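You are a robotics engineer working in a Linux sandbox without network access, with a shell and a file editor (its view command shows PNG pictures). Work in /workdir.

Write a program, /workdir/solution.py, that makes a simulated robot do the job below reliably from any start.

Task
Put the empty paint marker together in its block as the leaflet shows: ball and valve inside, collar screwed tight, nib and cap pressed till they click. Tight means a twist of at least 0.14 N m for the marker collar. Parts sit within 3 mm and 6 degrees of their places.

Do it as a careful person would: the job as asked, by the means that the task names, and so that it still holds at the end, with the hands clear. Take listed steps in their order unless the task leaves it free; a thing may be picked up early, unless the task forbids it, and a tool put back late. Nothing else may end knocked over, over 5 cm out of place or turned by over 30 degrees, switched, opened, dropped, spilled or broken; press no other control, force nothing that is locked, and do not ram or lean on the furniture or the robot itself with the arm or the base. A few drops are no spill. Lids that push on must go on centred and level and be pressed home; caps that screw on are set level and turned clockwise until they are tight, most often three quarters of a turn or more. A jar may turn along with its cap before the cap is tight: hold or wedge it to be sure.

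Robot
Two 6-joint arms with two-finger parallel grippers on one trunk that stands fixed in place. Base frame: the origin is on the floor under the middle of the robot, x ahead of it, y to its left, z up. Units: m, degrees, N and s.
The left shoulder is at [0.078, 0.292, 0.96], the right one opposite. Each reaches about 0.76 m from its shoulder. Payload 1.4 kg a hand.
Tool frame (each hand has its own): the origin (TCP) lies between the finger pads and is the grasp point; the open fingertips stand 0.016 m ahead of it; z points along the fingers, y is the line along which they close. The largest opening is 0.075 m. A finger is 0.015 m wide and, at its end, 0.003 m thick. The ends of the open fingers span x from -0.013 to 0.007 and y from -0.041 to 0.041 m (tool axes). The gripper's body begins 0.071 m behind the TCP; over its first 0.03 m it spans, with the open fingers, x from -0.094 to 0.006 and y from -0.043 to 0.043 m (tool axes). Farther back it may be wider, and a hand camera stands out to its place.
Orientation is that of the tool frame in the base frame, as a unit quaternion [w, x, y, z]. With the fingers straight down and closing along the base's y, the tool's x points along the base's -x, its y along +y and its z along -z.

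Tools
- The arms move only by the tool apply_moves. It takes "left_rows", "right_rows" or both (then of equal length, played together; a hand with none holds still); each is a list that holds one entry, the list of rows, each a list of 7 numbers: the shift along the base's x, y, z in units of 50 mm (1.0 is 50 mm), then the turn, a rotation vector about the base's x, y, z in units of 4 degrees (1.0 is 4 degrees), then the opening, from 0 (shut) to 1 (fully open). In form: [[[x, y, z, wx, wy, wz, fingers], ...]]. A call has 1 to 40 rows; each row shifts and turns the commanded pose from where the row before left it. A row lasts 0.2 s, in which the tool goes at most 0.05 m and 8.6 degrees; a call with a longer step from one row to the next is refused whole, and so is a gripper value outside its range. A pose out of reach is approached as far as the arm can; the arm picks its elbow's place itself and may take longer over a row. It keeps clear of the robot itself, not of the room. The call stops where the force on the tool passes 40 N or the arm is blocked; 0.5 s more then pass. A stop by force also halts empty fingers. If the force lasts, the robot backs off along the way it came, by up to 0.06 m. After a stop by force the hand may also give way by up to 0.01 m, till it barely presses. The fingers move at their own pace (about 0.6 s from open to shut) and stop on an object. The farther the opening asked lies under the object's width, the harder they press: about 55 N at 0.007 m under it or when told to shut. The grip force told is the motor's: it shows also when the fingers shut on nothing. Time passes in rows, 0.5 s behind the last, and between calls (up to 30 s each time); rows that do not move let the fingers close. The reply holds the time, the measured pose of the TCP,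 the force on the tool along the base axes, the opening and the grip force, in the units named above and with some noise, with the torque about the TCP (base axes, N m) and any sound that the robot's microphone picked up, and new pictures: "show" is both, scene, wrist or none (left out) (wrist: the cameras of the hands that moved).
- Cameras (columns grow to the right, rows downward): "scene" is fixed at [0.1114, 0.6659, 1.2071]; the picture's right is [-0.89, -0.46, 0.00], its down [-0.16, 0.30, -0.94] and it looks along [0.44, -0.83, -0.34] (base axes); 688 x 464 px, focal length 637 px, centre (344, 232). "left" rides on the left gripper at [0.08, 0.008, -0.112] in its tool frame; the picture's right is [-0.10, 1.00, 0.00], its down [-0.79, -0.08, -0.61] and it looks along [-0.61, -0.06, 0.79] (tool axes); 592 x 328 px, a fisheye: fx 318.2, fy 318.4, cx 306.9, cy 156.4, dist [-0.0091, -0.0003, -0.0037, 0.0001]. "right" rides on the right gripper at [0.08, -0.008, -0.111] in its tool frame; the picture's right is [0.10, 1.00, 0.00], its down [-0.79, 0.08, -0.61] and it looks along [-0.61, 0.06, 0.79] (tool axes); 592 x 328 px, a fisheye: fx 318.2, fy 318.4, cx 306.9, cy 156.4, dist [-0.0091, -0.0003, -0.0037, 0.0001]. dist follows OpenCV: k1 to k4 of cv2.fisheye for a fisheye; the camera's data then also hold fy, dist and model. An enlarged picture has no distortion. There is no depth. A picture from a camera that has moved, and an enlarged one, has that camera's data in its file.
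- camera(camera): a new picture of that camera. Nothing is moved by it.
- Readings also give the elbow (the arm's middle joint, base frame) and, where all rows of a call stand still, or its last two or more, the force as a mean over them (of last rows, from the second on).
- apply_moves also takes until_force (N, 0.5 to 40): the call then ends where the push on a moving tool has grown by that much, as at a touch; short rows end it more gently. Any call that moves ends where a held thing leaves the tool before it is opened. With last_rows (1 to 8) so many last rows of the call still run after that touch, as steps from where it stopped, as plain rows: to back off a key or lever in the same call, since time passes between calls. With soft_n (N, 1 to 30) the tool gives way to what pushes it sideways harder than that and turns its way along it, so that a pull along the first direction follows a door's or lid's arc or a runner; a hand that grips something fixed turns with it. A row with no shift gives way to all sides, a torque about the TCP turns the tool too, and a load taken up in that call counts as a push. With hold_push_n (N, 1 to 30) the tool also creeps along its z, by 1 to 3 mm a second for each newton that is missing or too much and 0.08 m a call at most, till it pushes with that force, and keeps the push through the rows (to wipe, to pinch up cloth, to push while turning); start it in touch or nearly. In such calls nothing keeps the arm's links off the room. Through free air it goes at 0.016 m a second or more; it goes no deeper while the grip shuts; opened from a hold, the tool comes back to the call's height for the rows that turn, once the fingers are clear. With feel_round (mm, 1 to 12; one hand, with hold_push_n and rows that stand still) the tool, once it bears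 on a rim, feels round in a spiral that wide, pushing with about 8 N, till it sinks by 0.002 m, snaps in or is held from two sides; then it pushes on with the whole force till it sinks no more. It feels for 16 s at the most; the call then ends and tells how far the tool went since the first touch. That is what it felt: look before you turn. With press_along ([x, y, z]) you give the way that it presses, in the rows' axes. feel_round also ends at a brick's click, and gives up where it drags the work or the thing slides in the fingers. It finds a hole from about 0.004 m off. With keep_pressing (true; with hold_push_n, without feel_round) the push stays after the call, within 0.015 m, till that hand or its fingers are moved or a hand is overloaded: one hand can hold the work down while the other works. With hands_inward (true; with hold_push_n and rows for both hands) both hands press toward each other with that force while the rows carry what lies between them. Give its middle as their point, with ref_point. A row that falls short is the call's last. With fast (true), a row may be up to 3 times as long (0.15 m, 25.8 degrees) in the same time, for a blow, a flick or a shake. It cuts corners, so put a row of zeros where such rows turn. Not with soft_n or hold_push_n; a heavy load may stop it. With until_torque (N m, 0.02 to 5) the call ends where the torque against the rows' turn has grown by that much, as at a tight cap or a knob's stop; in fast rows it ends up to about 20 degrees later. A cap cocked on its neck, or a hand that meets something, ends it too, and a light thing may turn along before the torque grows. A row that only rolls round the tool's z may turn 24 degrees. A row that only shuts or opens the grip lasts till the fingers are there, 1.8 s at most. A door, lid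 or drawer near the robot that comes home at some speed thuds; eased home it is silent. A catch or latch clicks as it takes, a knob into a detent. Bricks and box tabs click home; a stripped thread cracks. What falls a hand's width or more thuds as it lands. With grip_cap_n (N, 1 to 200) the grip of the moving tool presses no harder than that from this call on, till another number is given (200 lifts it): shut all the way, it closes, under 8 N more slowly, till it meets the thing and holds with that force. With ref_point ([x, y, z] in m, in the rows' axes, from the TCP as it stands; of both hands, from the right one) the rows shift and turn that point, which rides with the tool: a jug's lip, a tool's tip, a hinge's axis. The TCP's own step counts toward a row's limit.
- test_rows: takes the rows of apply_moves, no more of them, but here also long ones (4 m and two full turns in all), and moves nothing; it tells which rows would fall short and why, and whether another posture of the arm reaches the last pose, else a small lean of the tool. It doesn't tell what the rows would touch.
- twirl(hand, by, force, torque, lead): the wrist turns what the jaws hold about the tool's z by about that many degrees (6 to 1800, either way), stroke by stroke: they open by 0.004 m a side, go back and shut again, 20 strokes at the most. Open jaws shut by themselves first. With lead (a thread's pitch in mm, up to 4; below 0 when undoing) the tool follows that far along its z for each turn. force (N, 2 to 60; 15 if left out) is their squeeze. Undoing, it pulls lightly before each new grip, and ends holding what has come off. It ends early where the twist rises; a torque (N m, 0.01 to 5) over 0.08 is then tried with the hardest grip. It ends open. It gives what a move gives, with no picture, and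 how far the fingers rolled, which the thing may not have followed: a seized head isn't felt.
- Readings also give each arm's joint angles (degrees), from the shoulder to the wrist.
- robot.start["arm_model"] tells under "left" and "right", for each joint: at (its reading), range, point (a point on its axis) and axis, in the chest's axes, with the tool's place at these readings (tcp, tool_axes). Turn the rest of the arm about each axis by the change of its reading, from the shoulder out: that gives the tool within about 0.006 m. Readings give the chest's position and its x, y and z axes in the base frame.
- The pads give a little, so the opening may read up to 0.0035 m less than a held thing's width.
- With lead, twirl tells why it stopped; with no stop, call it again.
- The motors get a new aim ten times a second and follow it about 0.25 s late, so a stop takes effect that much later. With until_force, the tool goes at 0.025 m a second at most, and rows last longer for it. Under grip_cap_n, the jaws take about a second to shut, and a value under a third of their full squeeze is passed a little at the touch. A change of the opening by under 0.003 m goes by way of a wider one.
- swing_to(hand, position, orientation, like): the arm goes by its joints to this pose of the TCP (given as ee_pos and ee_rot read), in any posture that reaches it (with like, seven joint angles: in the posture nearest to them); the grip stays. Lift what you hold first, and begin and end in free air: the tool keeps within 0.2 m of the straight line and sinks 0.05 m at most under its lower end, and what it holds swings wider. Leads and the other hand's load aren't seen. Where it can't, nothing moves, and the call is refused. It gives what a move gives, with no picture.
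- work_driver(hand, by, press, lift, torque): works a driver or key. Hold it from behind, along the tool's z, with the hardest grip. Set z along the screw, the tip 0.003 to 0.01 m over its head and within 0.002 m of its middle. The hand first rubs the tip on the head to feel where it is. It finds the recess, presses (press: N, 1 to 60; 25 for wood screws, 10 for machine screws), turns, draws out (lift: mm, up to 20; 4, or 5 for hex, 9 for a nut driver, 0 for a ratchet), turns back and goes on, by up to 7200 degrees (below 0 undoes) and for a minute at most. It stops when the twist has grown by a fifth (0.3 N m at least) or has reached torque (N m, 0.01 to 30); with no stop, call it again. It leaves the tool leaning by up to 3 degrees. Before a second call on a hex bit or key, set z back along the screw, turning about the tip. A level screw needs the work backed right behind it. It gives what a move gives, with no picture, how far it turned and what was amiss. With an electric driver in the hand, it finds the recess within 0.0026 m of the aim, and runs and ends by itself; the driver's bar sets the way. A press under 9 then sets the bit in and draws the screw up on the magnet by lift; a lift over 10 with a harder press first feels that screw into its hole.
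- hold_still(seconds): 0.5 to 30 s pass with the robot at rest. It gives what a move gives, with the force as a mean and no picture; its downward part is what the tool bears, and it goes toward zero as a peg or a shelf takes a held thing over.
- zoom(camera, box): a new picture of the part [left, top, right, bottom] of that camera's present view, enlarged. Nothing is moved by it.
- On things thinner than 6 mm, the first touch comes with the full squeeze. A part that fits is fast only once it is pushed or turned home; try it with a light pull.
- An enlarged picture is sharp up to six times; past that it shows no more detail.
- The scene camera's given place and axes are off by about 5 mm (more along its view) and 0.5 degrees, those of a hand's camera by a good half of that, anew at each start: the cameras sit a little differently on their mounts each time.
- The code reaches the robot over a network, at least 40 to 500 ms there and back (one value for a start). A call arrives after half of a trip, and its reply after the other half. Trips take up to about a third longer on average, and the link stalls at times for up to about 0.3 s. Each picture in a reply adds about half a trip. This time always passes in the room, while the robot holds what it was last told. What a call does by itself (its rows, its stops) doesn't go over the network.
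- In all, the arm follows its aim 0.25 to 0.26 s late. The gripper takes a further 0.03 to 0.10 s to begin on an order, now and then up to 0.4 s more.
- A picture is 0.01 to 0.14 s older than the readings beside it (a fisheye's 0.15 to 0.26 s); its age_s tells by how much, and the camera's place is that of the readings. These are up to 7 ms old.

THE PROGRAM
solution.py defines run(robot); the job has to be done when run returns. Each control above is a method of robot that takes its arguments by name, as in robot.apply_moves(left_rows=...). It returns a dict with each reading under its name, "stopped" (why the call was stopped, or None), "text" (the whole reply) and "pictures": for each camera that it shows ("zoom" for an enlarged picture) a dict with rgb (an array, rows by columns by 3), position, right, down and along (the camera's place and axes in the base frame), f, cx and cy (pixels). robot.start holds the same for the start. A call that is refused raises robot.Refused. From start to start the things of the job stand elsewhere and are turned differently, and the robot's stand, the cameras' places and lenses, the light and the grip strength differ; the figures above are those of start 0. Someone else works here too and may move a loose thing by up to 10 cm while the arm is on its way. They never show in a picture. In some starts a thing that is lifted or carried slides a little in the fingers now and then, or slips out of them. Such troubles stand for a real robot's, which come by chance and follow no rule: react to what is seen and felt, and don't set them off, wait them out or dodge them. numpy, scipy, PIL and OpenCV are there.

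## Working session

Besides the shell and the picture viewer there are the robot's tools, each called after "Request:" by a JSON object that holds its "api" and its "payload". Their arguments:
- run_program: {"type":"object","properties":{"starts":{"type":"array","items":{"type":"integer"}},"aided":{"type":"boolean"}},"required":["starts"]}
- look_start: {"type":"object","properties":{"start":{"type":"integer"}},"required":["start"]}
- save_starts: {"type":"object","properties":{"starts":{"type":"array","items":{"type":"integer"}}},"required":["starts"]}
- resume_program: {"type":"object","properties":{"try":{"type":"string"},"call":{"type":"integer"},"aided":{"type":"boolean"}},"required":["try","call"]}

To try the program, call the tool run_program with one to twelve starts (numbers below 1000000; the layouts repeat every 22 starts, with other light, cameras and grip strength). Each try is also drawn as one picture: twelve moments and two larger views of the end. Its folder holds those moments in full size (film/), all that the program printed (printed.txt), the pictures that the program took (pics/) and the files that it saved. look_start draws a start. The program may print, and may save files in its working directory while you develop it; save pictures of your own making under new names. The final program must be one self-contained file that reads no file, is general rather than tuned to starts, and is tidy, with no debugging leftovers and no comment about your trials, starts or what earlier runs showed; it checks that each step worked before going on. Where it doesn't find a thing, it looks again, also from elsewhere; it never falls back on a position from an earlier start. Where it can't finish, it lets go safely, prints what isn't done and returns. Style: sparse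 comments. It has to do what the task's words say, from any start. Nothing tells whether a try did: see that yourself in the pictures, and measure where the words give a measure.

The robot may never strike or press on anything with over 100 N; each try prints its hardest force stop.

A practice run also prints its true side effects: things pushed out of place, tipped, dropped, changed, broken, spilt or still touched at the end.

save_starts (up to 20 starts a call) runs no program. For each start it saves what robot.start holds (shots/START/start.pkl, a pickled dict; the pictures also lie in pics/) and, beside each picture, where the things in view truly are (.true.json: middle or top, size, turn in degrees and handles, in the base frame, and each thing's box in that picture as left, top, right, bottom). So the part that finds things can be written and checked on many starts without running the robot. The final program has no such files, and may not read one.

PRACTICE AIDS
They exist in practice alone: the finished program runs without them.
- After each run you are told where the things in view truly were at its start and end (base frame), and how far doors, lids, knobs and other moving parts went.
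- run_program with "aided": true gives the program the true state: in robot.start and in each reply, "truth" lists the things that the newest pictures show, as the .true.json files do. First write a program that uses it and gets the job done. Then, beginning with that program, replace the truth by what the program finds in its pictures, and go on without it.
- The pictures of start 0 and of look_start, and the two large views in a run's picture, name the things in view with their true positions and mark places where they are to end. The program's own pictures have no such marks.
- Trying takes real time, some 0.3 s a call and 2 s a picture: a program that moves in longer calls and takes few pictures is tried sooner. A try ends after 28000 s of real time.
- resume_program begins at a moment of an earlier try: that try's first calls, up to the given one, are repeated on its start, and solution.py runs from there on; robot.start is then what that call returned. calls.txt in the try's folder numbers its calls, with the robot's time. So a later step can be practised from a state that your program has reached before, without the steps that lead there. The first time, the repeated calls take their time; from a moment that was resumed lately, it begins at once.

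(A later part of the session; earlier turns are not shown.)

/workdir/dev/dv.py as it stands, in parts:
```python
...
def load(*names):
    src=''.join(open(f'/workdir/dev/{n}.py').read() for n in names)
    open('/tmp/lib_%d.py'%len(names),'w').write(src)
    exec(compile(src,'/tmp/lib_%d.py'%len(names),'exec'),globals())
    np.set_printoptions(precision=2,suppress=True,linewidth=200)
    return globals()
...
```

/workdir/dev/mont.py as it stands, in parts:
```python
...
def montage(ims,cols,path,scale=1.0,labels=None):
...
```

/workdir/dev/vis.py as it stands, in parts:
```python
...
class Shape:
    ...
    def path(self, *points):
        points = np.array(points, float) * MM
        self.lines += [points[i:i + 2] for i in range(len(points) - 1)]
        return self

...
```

```bash
cd /workdir && cat dev/bench.py dev/e3.py dev/dv.py dev/mont.py
```

```text
# ---------------------------------------------------------------- the bench: looking and moving about

class Trouble(Exception):
    """A step did not work out."""


def tool_axes(azimuth, tilt):
    """Fingers down, then raised by tilt toward the azimuth, the camera underneath."""
    return rot(azimuth * UP) @ rot([0, math.pi - tilt, 0])


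def bearing(v):
    return math.atan2(v[1], v[0])


def wrap(angle, period=2 * math.pi):
    return (angle + period / 2) % period - period / 2


class Bench:
    def __init__(self, robot):
        self.robot = robot
        self.arms = [Arm(robot, 'left'), Arm(robot, 'right')]
        self.scene = camera_pose(robot.start['pictures']['scene'])
        self.board = self.barrel = self.leaflet = self.table = None
        self.places = {}

    def other(self, arm):
        return self.arms[arm is self.arms[0]]

    def bodies(self, without=()):
        fixed = [(BOARD, self.board), (BARREL, self.barrel), (LEAFLET, self.leaflet)]
        loose = [(part.shape, T) for part, T in self.places.items() if part not in without]
        return [(shape, T) for shape, T in fixed + loose if T is not None and shape not in without]

    def obstacles(self, arm, without=(), floor=True, partner=True):
        """A function that tells how far an arm's spheres stay from everything."""
        solids = []
        for shape, T in self.bodies(without) + [(STAND, np.eye(4))]:
            berth = {STAND: 0.012, LEAFLET: 0.002}.get(shape, 0.0)
            for k, (points, planes) in enumerate(zip(shape.pieces, shape.planes)):
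                if floor or k or shape is not BOARD:
                    points, normals = apply(T, points), planes[:, :3] @ T[:3, :3].T
                    solids.append((points.min(0), points.max(0), normals.T, planes[:, 3] - normals @ T[:3, 3], berth))
        low, high = (np.array([s[i] for s in solids]) for i in (0, 1))
        mate = self.other(arm)
        theirs = mate.spheres(mate.q, mate.opening, mate.load)
        theirs = theirs[(theirs[:, 3] > 0) | (np.arange(len(theirs)) % 7 == 0)]

        def clearance(spheres):
            p, r = spheres[:, :3], spheres[:, 3]
            least = min(0.04, (p[:, 2] - r).min() - self.table) if floor else 0.04
            boxes = np.maximum(low - p[:, None], p[:, None] - high).max(-1) - r[:, None]
            for (_, _, normals, offsets, berth), box in zip(solids, boxes.T):
                near = box < least + berth
                if near.any():
                    inner = (p[near] @ normals + offsets).max(1) - r[near]
                    least = min(least, np.maximum(inner, box[near]).min() - berth)
            if partner:
                least = min(least, (cdist(p, theirs[:, :3]) - r[:, None] - theirs[:, 3]).min() - 0.02)
            return least
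        return clearance

    def route(self, arm, goal, opening):
        clearance = self.obstacles(arm)

        def room(q):
            return clearance(arm.spheres(q, opening, arm.load))

        def free(a, b):
            ends = [min(room(q), 0.02) for q in (a, b)]
            length = np.abs(a - b).max() + 1e-6
            return all(room(a + (b - a) * t) > min(0.02, ends[0] + 0.05 * length * t, ends[1] + 0.05 * length * (1 - t))
                       - 0.002 for t in np.linspace(0, 1, int(length / (2.5 * DEG)) + 3)[1:-1])

        def raised(q):
            T, out = arm.pose(q), [q]
            for lift, back in ((0.04, 0), (0.08, 0.03), (0.14, 0.03), (0.2, 0.06)):
                out.append(arm.reach(frame(None, lift * UP - back * T[:3, 2]) @ T))
            out += [q - np.array([0, a, b, 0, 0, 0]) * DEG for a, b in ((12, 0), (25, 0), (40, -15))]
            return [p for p in out if p is q or p is not None and room(p) > 0.015 and free(q, p)]

        if free(arm.q, goal):
            return [goal]
        pairs = list(itertools.product(raised(arm.q), raised(goal)))
        home = np.array([0, 5, 80, 70, 90, 0]) * DEG
        routes = [[arm.q, a, b, goal] for a, b in pairs] + [[arm.q, a, home, b, goal] for a, b in pairs]
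        for way in sorted(routes, key=lambda w: np.abs(np.diff(w, axis=0)).max(1).sum()):
            if all(free(a, b) for a, b in zip(way[1:-2], way[2:-1])):
                return way[1:]
        return None

    def travel(self, arm, goal, opening=None):
        opening = arm.opening if opening is None or arm.load else opening
        way = self.route(arm, goal, max(opening, arm.opening))
        if way is None:
            raise Trouble(f'no clear way for the {arm.name} arm')
        if not arm.load:
            arm.jaw = opening
        path = []
        for a, b in zip([arm.q] + way, way):
            span = max(np.abs(b - a).max() / (5 * DEG), math.dist(arm.pose(a)[:3, 3], arm.pose(b)[:3, 3]) / 0.022)
            if span > 0.01:
                path += [a + (b - a) * (1 - math.cos(t)) / 2 for t in np.linspace(0, math.pi, int(span) + 3)[1:]]
        stopped = arm.follow(path) if path else None
        if stopped:
            raise Trouble(f'the {arm.name} arm was stopped: {stopped}')

    def park(self, arm):
        self.travel(arm, np.array([-8, 5, 80, 70, 90, 0]) * DEG)

    def vantages(self, arm, target, distance, pitch, azimuth=None, opening=0.0, without=()):
        """Postures from which a hand's camera sees a point past its fingertips, the best first."""
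        radial = bearing(target - arm.kin.point[0])
        wanted = radial if azimuth is None else azimuth
        options = []
        for turn, p, d in itertools.product(np.arange(-120, 121, 15) * DEG, np.arange(15, 86, 10) * DEG,
                                            (distance, distance + 0.04, distance + 0.09)):
            R = tool_axes(radial + turn, p - AIM)
            T = frame(R, target - R @ (arm.mount[:3, 3] + d * np.array([-math.sin(AIM), 0, math.cos(AIM)])))
            q = arm.reach(T, 5 * DEG)
            if q is not None:
                cost = (wrap(radial + turn - wanted) / 0.7) ** 2 + ((p - pitch) / 0.35) ** 2 + (d - distance) / 0.06
                options.append((cost, len(options), q, T))
        clearance, bodies = self.obstacles(arm), self.bodies(without) + [(STAND, np.eye(4))]
        spots = target + np.vstack([np.eye(3), -np.eye(3)[:2]]) * 0.012
        scored = []
        for cost, i, q, T in sorted(options)[:60]:
            if clearance(arm.spheres(q, opening)) > 0.02:
                eye = apply(T, arm.mount[:3, 3])
                hidden = np.any([s.hides(apply(inv(P), eye), apply(inv(P), spots), -0.001) for s, P in bodies], 0)
                scored.append((cost + 8 * hidden.mean(), i, q))
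        return [q for _, _, q in sorted(scored)]

    def go_look(self, arm, target, distance, pitch, azimuth=None, opening=0.0, without=()):
        for q in self.vantages(arm, target, distance, pitch, azimuth, opening, without)[:4]:
            if self.route(arm, q, max(opening, arm.opening)):
                self.travel(arm, q, opening)
                return True
        return False

    def screens(self, own):
        out = [(STAND, np.eye(4), 0.01)]
        for arm in self.arms:
            out.append((hand_shape(round(arm.opening / MM)), arm.pose(), 0.0012 if arm is own else 0.002))
            if arm is not own:
                links = arm.spheres(arm.q, 0.0)
                shape = Shape()
                for ends in ((0, 3), (3, 8), (8, 9), (-1, -2), (-3, -5)):
                    shape.solid(np.vstack([links[i, :3] + links[i, 3] * BEADS for i in ends]) / MM)
                out.append((shape, np.eye(4), 0.0))
        return out

    def picture(self, arm, target=None, size=0.05):
        """An enlarged picture round a point, by a hand's camera or (arm None) the scene camera."""
        name, C = (arm.name, arm.pose() @ arm.mount) if arm else ('scene', self.scene)
        lens = self.robot.start['pictures'][name]
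        limit = np.array(lens['rgb'].shape[1::-1], float)
        middle, half = limit / 2, limit[1] / 2
        if target is not None:
            local = apply(inv(C), target)
            off = math.hypot(*local[:2]) + 1e-9
            spread = math.atan2(off, local[2]) / off if arm else 1 / local[2]
            middle = np.array([lens['cx'], lens['cy']]) + lens['f'] * spread * local[:2]
            half = np.clip(lens['f'] * math.atan(size / np.linalg.norm(local)), limit[0] / 14, half)
        middle = np.clip(middle, half, limit - half)
        reply = self.robot.zoom(camera=name, box=[float(b) for b in (*(middle - half), *(middle + half))])
        return View(reply['pictures']['zoom'], C, self.screens(arm))

    def register(self, arm, view, reach=0.004):
        """Fits a picture's camera pose to the board, and learns the arm's true pose from it."""
        C, H, S = arm.camera_model() if arm else (self.scene, None, self.scene_doubt)
        view.pose = C
        fit = fit_edges([(view, BOARD, lambda x: C @ inv(nudge(C, x)) @ self.board)], S, reach, self.bodies())
        trace('registered', arm, view, fit)
        if fit.counts[0] < 15 or fit.support[0] < 0.5:
            return False
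        view.pose = nudge(C, fit.x)
        if arm:
            arm.correct(H, S, fit.x, fit.info)
        else:
            self.scene = view.pose
            self.scene_doubt = np.linalg.inv(np.linalg.inv(S) + fit.info) + np.eye(6) * 1e-8
        return True

    def anchor(self, arm, view):
        """Registers a picture whose pose is only roughly known."""
        seen, support = locate_board(view, self.board[2, 3] + np.arange(-0.03, 0.031, 0.015))
        if support < 0.6:
            return False
        true = self.board @ inv(seen) @ view.pose
        for _ in range(2):
            C, H, S = arm.camera_model()
            arm.correct(H, S, gap(C, true), np.zeros((6, 6)))
        return self.register(arm, view)

    def look(self, arm, target=None, size=0.05):
        view = self.picture(arm, target, size)
        view.known = self.register(arm, view)
        return view

    def set_board(self, seen):
        self.board = level(*seen[:3, 3], bearing(seen[:3, 0]))
        self.barrel, self.table = self.board.copy(), seen[2, 3] - 0.018

import pickle,time
np.set_printoptions(precision=2,suppress=True,linewidth=200)
LOG=open('log.txt','w')
def say(*a): print(*a,file=LOG,flush=True)
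def trace(kind,*a):
    if kind=='sent' and a[1]['stopped']: say(a[1]['text'])
    if kind=='registered': say('reg',a[0] and a[0].name,a[2].support,a[2].counts,a[2].x*1000)
    if kind=='settled': say('settled',a[1],a[2]*1000)
class Blob:
    def __init__(s,t): s.shape=Shape().box((-20,-20,-20),(20,20,25))
def run(robot):
    TR={t['name']:t for t in robot.start['truth']}
    b=Bench(robot); out=[]
    def keep(tag,v): out.append(dict(tag=tag,rgb=v.rgb,f=v.f,cx=v.centre[0]+.5,cy=v.centre[1]+.5,pose=v.pose.copy(),screens=[(s.__dict__,v.pose@T,g) for s,T,g in v.screens],o=[a.opening for a in b.arms],mount=[a.mount for a in b.arms]))
    v=View(robot.start['pictures']['scene'],b.scene,b.screens(None))
    seen,sup=locate_board(v,np.arange(0.68,0.85,0.02)); b.set_board(seen)
    b.scene=v.pose=b.board@inv(seen)@b.scene; b.scene_doubt=np.diag([.01]*3+[.01]*3)**2; b.register(None,v)
    b.leaflet,s2=locate_leaflet(v,b.table,b.bodies()); say('board',sup,'leaflet',s2,apply(b.leaflet@inv(LEAN),[0,.0965,0])*1000,bearing(b.leaflet[:3,0])/DEG,TR.get('paint marker leaflet'))
    c=b.board[:3,3]
    for a in b.arms: b.park(a)
    for x in (-.13,.13): keep('survey',b.look(None,apply(b.board,[x,0,0]),0.13))
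    for a in b.arms:
        say(b.go_look(a,c,0.42,35*DEG)); v=b.picture(a); say('anchor',b.anchor(a,v)); keep('survey',v)
        for x in (-.13,.13):
            b.go_look(a,apply(b.board,[x,-.02,0]),0.34,30*DEG); v=b.picture(a); b.register(a,v,0.012) or b.anchor(a,v); keep('survey',v)
        if CLOSE:
          for o in (0.075,0.055,0.03,0.01):
            a.grip(o); keep('fingers '+a.name,b.picture(a,apply(a.pose(),[-.01,0,0]),0.06))
          for n,t in TR.items():
            if 'board' in n or 'leaflet' in n: continue
            B=TR['marker filling board']; X=apply(b.board@inv(level(*B['centre'][:2],.758,B['yaw']*DEG)),t['centre'])+(0.025*UP if 'barrel' in n else 0)
            if 'barrel' not in n: b.places[Blob(t)]=frame(None,X)
            t['X']=X
          for n,t in TR.items():
            if 'X' in t:
              for pitch in (30,65):
                if b.go_look(a,t['X'],0.2,pitch*DEG,without=list(b.places)+[BARREL]):
                    a.settle(nudge(a.pose(),np.array([.002,-.002,.003,0,0,0])))
                    b.look(a); keep('close '+n,b.look(a,t['X'],0.04))
        b.park(a)
    for a in b.arms: say(a.bias*1000)
    pickle.dump(dict(views=out,TR=TR,board=b.board,leaflet=b.leaflet,bias=[a.bias for a in b.arms]),open('log.pkl','wb'))
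import sys,glob,pickle,json,time,os
sys.path.insert(0,'/workdir/dev')
from mont import montage
def load(*names):
    src=''.join(open(f'/workdir/dev/{n}.py').read() for n in names)
    open('/tmp/lib_%d.py'%len(names),'w').write(src)
    exec(compile(src,'/tmp/lib_%d.py'%len(names),'exec'),globals())
    np.set_printoptions(precision=2,suppress=True,linewidth=200)
    return globals()
def campose(p): 
    u,_,vt=np.linalg.svd(np.array([p['right'],p['down'],p['along']]).T)
    return frame(u@vt,p['position'])
def loadpic(path):
    p=json.load(open(path[:-4]+'.json')); p['rgb']=cv2.imread(path)[...,::-1].copy(); return p
def draw(view,bodies,step=5.0,k=1,gamma=1,col=(0,255,0)):
    im=np.ascontiguousarray(view.rgb.copy())
    if gamma!=1: im=(255*(im/255.)**gamma).astype(np.uint8)
    if k!=1: im=cv2.resize(im,None,fx=k,fy=k,interpolation=cv2.INTER_CUBIC)
    for s,T in bodies:
        for u in view.outline(s,T,bodies,step)[1]:
            u=np.round((u+.5)*k-.5).astype(int); im[u[1],u[0]]=col
    return im
import pickle,json,numpy as np,cv2,sys
def montage(ims,cols,path,scale=1.0,labels=None):
    ims=[cv2.resize(i,None,fx=scale,fy=scale,interpolation=cv2.INTER_AREA if scale<1 else cv2.INTER_CUBIC) if scale!=1 else i.copy() for i in ims]
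    h=max(i.shape[0] for i in ims);w=max(i.shape[1] for i in ims)
    rows=(len(ims)+cols-1)//cols
    M=np.zeros((rows*h,cols*w,3),np.uint8)
    for k,i in enumerate(ims):
        i=np.ascontiguousarray(i)
        if labels: cv2.putText(i,str(labels[k]),(3,14),0,0.5,(255,255,0),1)
        M[k//cols*h:k//cols*h+i.shape[0],k%cols*w:k%cols*w+i.shape[1]]=i
    cv2.imwrite(path,M[...,::-1])
```

```bash
cd /workdir && grep settled runs/008_start0/log.txt | head -30; echo; grep -v settled runs/008_start9/log.txt | cut -c1-150 | sed -n 1,200p | tail -50
```

```text
settled 7 [ 0.15 -0.43  1.19  2.91 18.26 -1.64]
settled 3 [-0.02 -0.08  0.5  11.46  9.57  2.16]
settled 2 [ 0.08  0.07  0.58 12.8  10.26  4.03]
settled 7 [-0.59 -0.18  1.08  9.34 12.98  4.44]
settled 7 [-0.27 -0.08  0.47 11.27 11.36  1.01]
settled 1 [-0.15 -0.1  -0.17  9.91 12.03  3.99]
settled 7 [-1.63  0.76  0.43 15.89 20.69 -2.27]
settled 7 [-0.64  0.32  0.54  3.25 17.56  5.03]
settled 5 [ 0.07  0.05  0.22  9.52  7.51 -0.44]
settled 3 [-0.18 -0.46 -0.8   2.19  6.05 -2.89]
settled 7 [-0.6  -0.19  0.46 12.52  8.67 -4.64]
settled 7 [-0.53 -0.55 -0.32 11.86 12.43  0.17]
settled 7 [-0.16  0.47 -3.99 -4.12 18.9   5.27]
settled 7 [ 0.08  0.19  0.87 12.66 13.64  4.62]
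settled 7 [-0.81  0.25 -0.68  8.88 24.01 12.08]
settled 7 [ 0.43  0.32  2.09 13.6  16.39  6.94]
settled 7 [ 0.06 -0.11 -0.42 12.03 10.47 14.16]
settled 7 [ 0.11 -0.12  1.25 11.76 12.42  4.09]
settled 7 [-0.26  0.42  0.95 12.08 13.48  5.71]
settled 5 [-0.08 -0.1   0.83 -5.29  1.36 -3.48]
settled 7 [-0.4  -0.5  -0.01  1.41 21.65 -0.95]
settled 7 [ 0.09 -0.85 -0.42 -6.46  6.23 -1.8 ]
settled 7 [-0.16  0.08  0.41  0.29  6.72  1.47]
settled 7 [-0.21 -0.35  0.67  6.25 12.49 17.35]

reg left [0.88] [134.] [ 0.46  0.18  0.8   3.83 -0.38 -1.3 ]
reg left [0.69] [98.] [-0.39 -0.15  0.49  0.72 -2.73  0.15]
reg left [0.3] [93.] [-0.02 -0.49  0.19 -2.71  8.92 -0.53]
reg left [0.1] [67.] [-0.91 -1.76 -0.21 -3.21  2.06 -2.51]
reg left [0.91] [142.] [ 1.83 -0.15  0.19 -1.41 -1.57  2.26]
reg left [0.96] [5.] [ 0.07 -0.07  0.1  -0.37 -0.54 -0.02]
reg left [0.85] [196.] [-1.06  1.55  1.17 -1.12  2.01 -0.27]
reg left [0.92] [25.] [ 0.12  0.02  0.12 -0.04 -0.36  0.12]
reg left [0.92] [161.] [ 0.38  1.12 -0.61  3.44  1.53 -0.23]
reg left [0.92] [7.] [-0.13  0.12 -0.15  0.82  0.55 -0.32]
reg left [0.92] [184.] [-0.31 -0.55 -0.04 -0.67  0.12 -4.78]
reg left [0.79] [56.] [-0.48 -0.03  0.11 -1.95  0.06  0.18]
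reg left [0.97] [94.] [ 0.8   1.01 -0.64  4.92 -0.28  2.65]
reg left [0.9] [5.] [-0.11  0.08 -0.11  0.94  0.22 -0.4 ]
reg left [0.98] [79.] [ 0.85 -0.39  0.76 -0.35 -2.46  2.62]
reg left [0.86] [17.] [ 0.34 -0.17  0.19 -1.3  -0.43  0.66]
reg left [0.86] [111.] [-0.04  0.28 -0.11  1.4   0.26 -2.67]
reg left [0.64] [103.] [ 0.08  0.01 -0.68 -0.85 -0.75 -0.56]
reg left [0.9] [77.] [-0.67  0.03 -0.56  1.51  0.83 -3.43]
reg left [0.86] [85.] [-0.62  0.35 -0.49 -0.93 -1.58 -1.15]
True
reg right [0.76] [141.] [ 0.17 -0.02  0.09  0.05  0.49  0.01]
anchor True
reg right [0.21] [182.] [ -8.05  -8.04  -1.86  42.   -41.81   3.68]
reg right [0.93] [171.] [ 0.21  0.19  0.13  0.81 -0.15  0.62]
reg right [0.51] [79.] [-2.7   1.78  0.08  2.67  7.67 -1.85]
reg right [0.87] [274.] [-0.12 -6.79  2.61  4.38 -2.36 -0.06]
reg right [0.69] [145.] [ 0.44 -0.5   0.24  1.7   0.17  2.95]
reg right [0.15] [257.] [-0.15  0.25 -1.47 -2.51  2.04 -2.37]
reg right [0.2] [147.] [ 2.4   1.22  0.91  2.58 -2.93 -0.37]
reg right [0.09] [187.] [-0.81  0.59 -0.59 -2.49  3.33 -0.99]
reg right [0.02] [11.] [ 0.09 -0.07 -0.02  0.02 -0.16 -0.11]
reg right [0.22] [156.] [ 0.02  0.39  0.55 -4.57  7.15  3.05]
reg right [0.08] [16.] [ 2.17  0.09  0.96  1.01 -2.95 -1.26]
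reg right [0.22] [239.] [-2.28  0.84  0.29  3.5  -4.41 -3.34]
reg right [0.] [0.] [0. 0. 0. 0. 0. 0.]
reg right [0.34] [268.] [  7.06  -0.03  -3.53 -11.33  15.27   2.51]
reg right [0.] [0.] [0. 0. 0. 0. 0. 0.]
reg right [0.22] [204.] [-1.96 -0.54  2.21  5.51 -4.18  4.82]
reg right [0.45] [13.] [-1.63  1.47 -1.21  2.68  0.71 -0.55]
reg right [0.22] [263.] [-1.51 -1.91  0.91  2.53  0.73  1.39]
reg right [0.08] [9.] [-0.06  0.08  0.06  0.11  0.02  0.13]
reg right [0.2] [59.] [-2.07 -0.93  0.12  1.   -0.8   1.21]
reg right [0.] [0.] [0. 0. 0. 0. 0. 0.]
reg right [0.21] [168.] [  1.     0.65  -2.57  -1.05  -2.99 -10.84]
reg right [0.09] [282.] [-0.64 -0.87  2.05  0.04 -0.01  1.77]
reg right [0.13] [122.] [-0.24 -1.   -0.69 -4.23  2.17 -2.35]
reg right [0.19] [136.] [-1.04 -1.48 -2.15 -5.72  5.56 -2.49]
[-11.92   2.4    6.08  39.97 -26.99  -5.05  -0.97  -0.61  -3.68   8.58   7.04   1.29   7.86   7.51  -2.75  -5.82 -17.18  15.26  31.87]
[  39.96   25.1  -202.46  241.06   59.28   25.82   19.59  -21.55   37.75  -38.64    8.14    6.62    4.62   10.15   -2.85  -19.87  121.76 1060.95  -40.
```

View /workdir/start0/pics/000_scene.png

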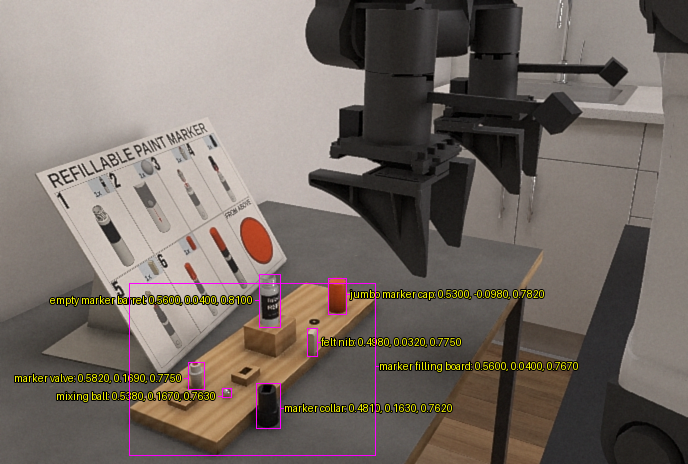

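```bash
cd /workdir && cat > dev/b1.py <<'EOF'
import sys; sys.path.insert(0,'dev')
import dv
globals().update(dv.load('kin','vis','shapes','find'))
L=pickle.load(open(sys.argv[1]+'/log.pkl','rb'))
for n,t in L['TR'].items(): print(n,{k:v for k,v in t.items() if k not in('name','box')})
ims=[];lab=[]
for i,v in enumerate(L['views']):
    if v['tag'].startswith('close') and any(k in v['tag'] for k in sys.argv[2:]):
        ims.append((255*(v['rgb']/255.)**0.7).astype(np.uint8)); lab.append(f"{i} {v['tag']}")
montage(ims,4,'dev/m1.png',0.65,lab)
EOF
rm -f dev/m1.png; python dev/b1.py runs/008_start0 barrel valve collar
```

```text
mixing ball {'centre': [0.538, 0.167, 0.763], 'size': [0.011, 0.011, 0.011], 'yaw': -108.0, 'tilt': 0, 'foot_top_z': [0.758, 0.769], 'X': array([0.54, 0.15, 0.76])}
marker valve {'centre': [0.582, 0.169, 0.775], 'size': [0.019, 0.019, 0.034], 'yaw': 52.0, 'tilt': 0, 'foot_top_z': [0.758, 0.792], 'X': array([0.59, 0.15, 0.77])}
marker collar {'centre': [0.481, 0.163, 0.762], 'size': [0.027, 0.027, 0.045], 'yaw': 114.0, 'tilt': 0, 'foot_top_z': [0.74, 0.785], 'X': array([0.49, 0.15, 0.76])}
felt nib {'centre': [0.498, 0.032, 0.775], 'size': [0.015, 0.01, 0.034], 'yaw': -74.0, 'tilt': 0, 'foot_top_z': [0.758, 0.792], 'X': array([0.5 , 0.01, 0.77])}
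jumbo marker cap {'centre': [0.53, -0.098, 0.782], 'size': [0.028, 0.028, 0.048], 'yaw': -72.0, 'tilt': 0, 'foot_top_z': [0.758, 0.806], 'X': array([ 0.53, -0.12,  0.78])}
empty marker barrel {'centre': [0.56, 0.04, 0.81], 'size': [0.026, 0.026, 0.104], 'yaw': -90.0, 'tilt': 0, 'foot_top_z': [0.758, 0.862], 'X': array([0.56, 0.02, 0.83])}
marker filling board {'centre': [0.56, 0.04, 0.767], 'size': [0.4, 0.13, 0.054], 'yaw': -90.0, 'tilt': 0, 'foot_top_z': [0.74, 0.794]}
```

View /workdir/dev/m1.png

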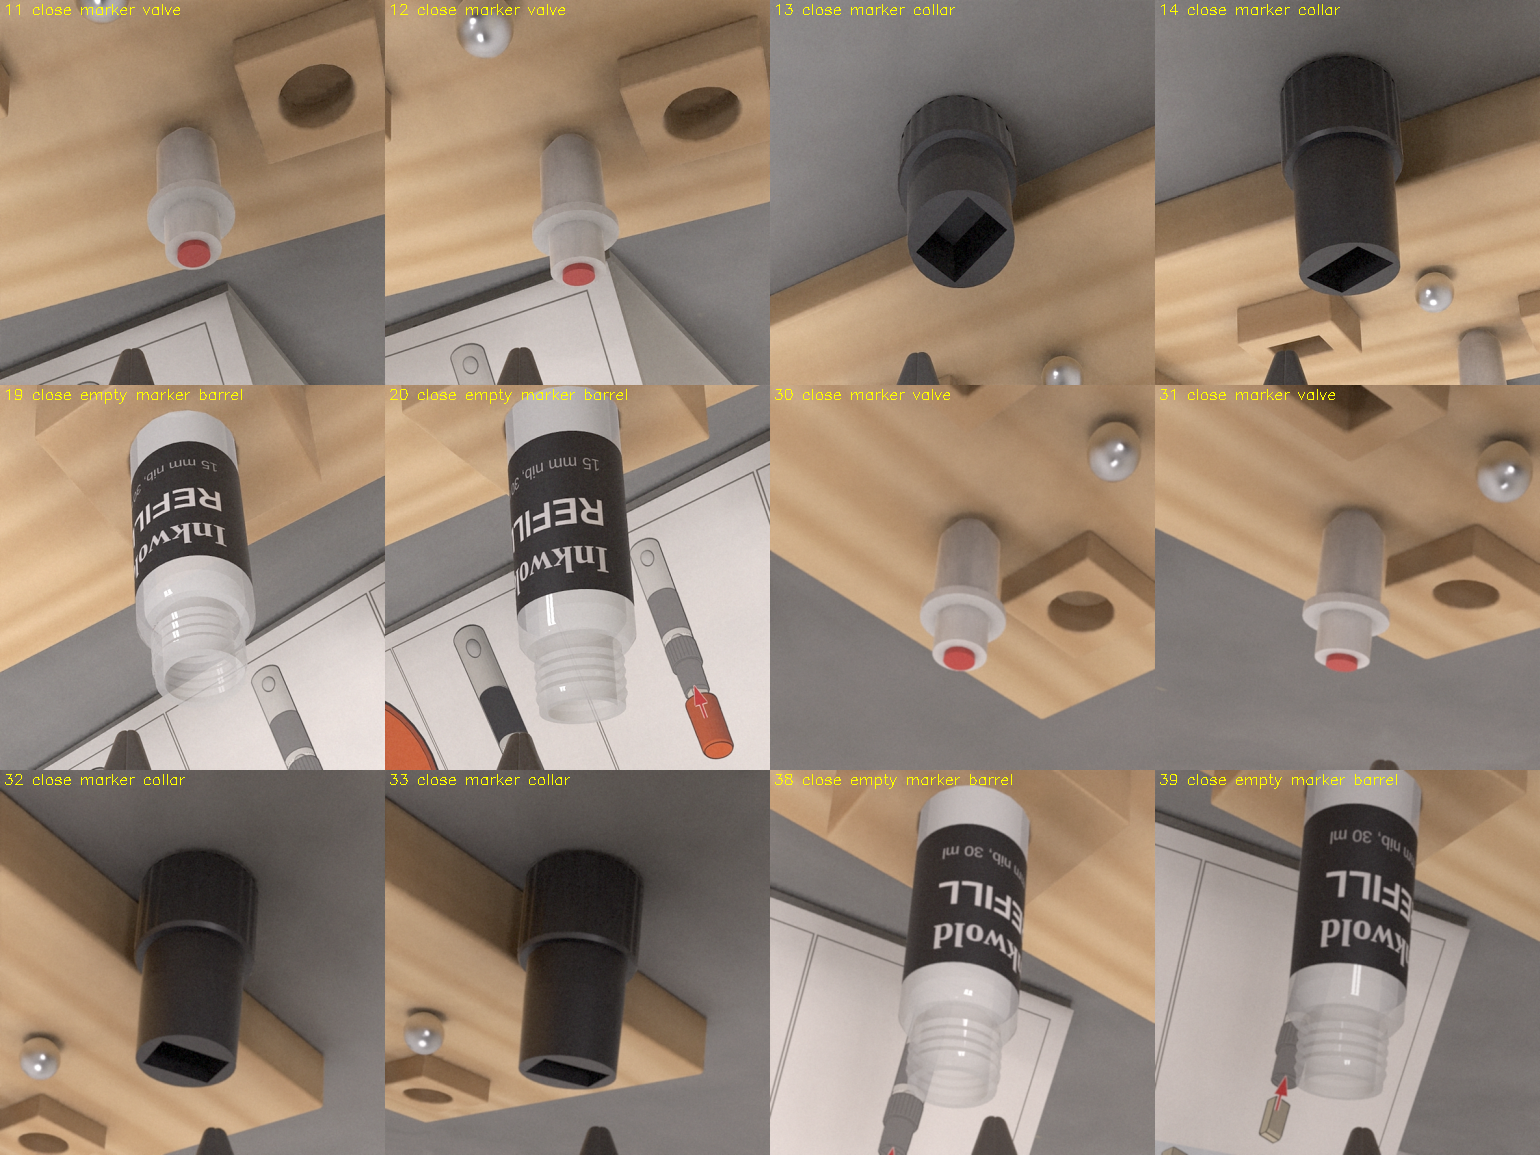

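```bash
cd /workdir && cat > dev/b1.py <<'EOF'
import sys; sys.path.insert(0,'dev')
import dv
globals().update(dv.load('kin','vis','shapes','find'))
ims=[];lab=[]
for a in sys.argv[1:]:
  s,key=a.split(':')
  L=pickle.load(open(f'runs/008_start{s}/log.pkl','rb'))
  for n,t in L['TR'].items(): 
    if key in n: print(n,{k:v for k,v in t.items() if k not in('name','box')})
  for i,v in enumerate(L['views']):
    if v['tag'].startswith('close') and key in v['tag'] and not (s=='9' and i>22):
        ims.append((255*(v['rgb'][::-1,::-1]/255.)**0.7).astype(np.uint8)); lab.append(f"{s} {i} {v['tag']}")
montage(ims,5,'dev/m1.png',0.55,lab)
EOF
rm -f dev/m1.png; python dev/b1.py 0:nib 12:nib 0:cap 9:cap 9:valve 12:collar
```

```text
felt nib {'centre': [0.498, 0.032, 0.775], 'size': [0.015, 0.01, 0.034], 'yaw': -74.0, 'tilt': 0, 'foot_top_z': [0.758, 0.792], 'X': array([0.5 , 0.01, 0.77])}
felt nib {'centre': [0.325, -0.01, 0.745], 'size': [0.015, 0.01, 0.034], 'yaw': 110.0, 'tilt': 90, 'foot_top_z': [0.74, 0.75], 'X': array([ 0.32, -0.01,  0.75])}
jumbo marker cap {'centre': [0.53, -0.098, 0.782], 'size': [0.028, 0.028, 0.048], 'yaw': -72.0, 'tilt': 0, 'foot_top_z': [0.758, 0.806], 'X': array([ 0.53, -0.12,  0.78])}
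jumbo marker cap {'centre': [0.231, -0.113, 0.754], 'size': [0.028, 0.028, 0.048], 'yaw': 40.0, 'tilt': 90, 'foot_top_z': [0.734, 0.773], 'X': array([ 0.23, -0.11,  0.75])}
marker valve {'centre': [0.485, -0.148, 0.748], 'size': [0.019, 0.019, 0.034], 'yaw': -161.0, 'tilt': 82, 'foot_top_z': [0.735, 0.762], 'X': array([ 0.48, -0.14,  0.75])}
marker collar {'centre': [0.348, 0.009, 0.753], 'size': [0.027, 0.027, 0.045], 'yaw': 58.0, 'tilt': 95, 'foot_top_z': [0.734, 0.771], 'X': array([0.34, 0.01, 0.76])}
```

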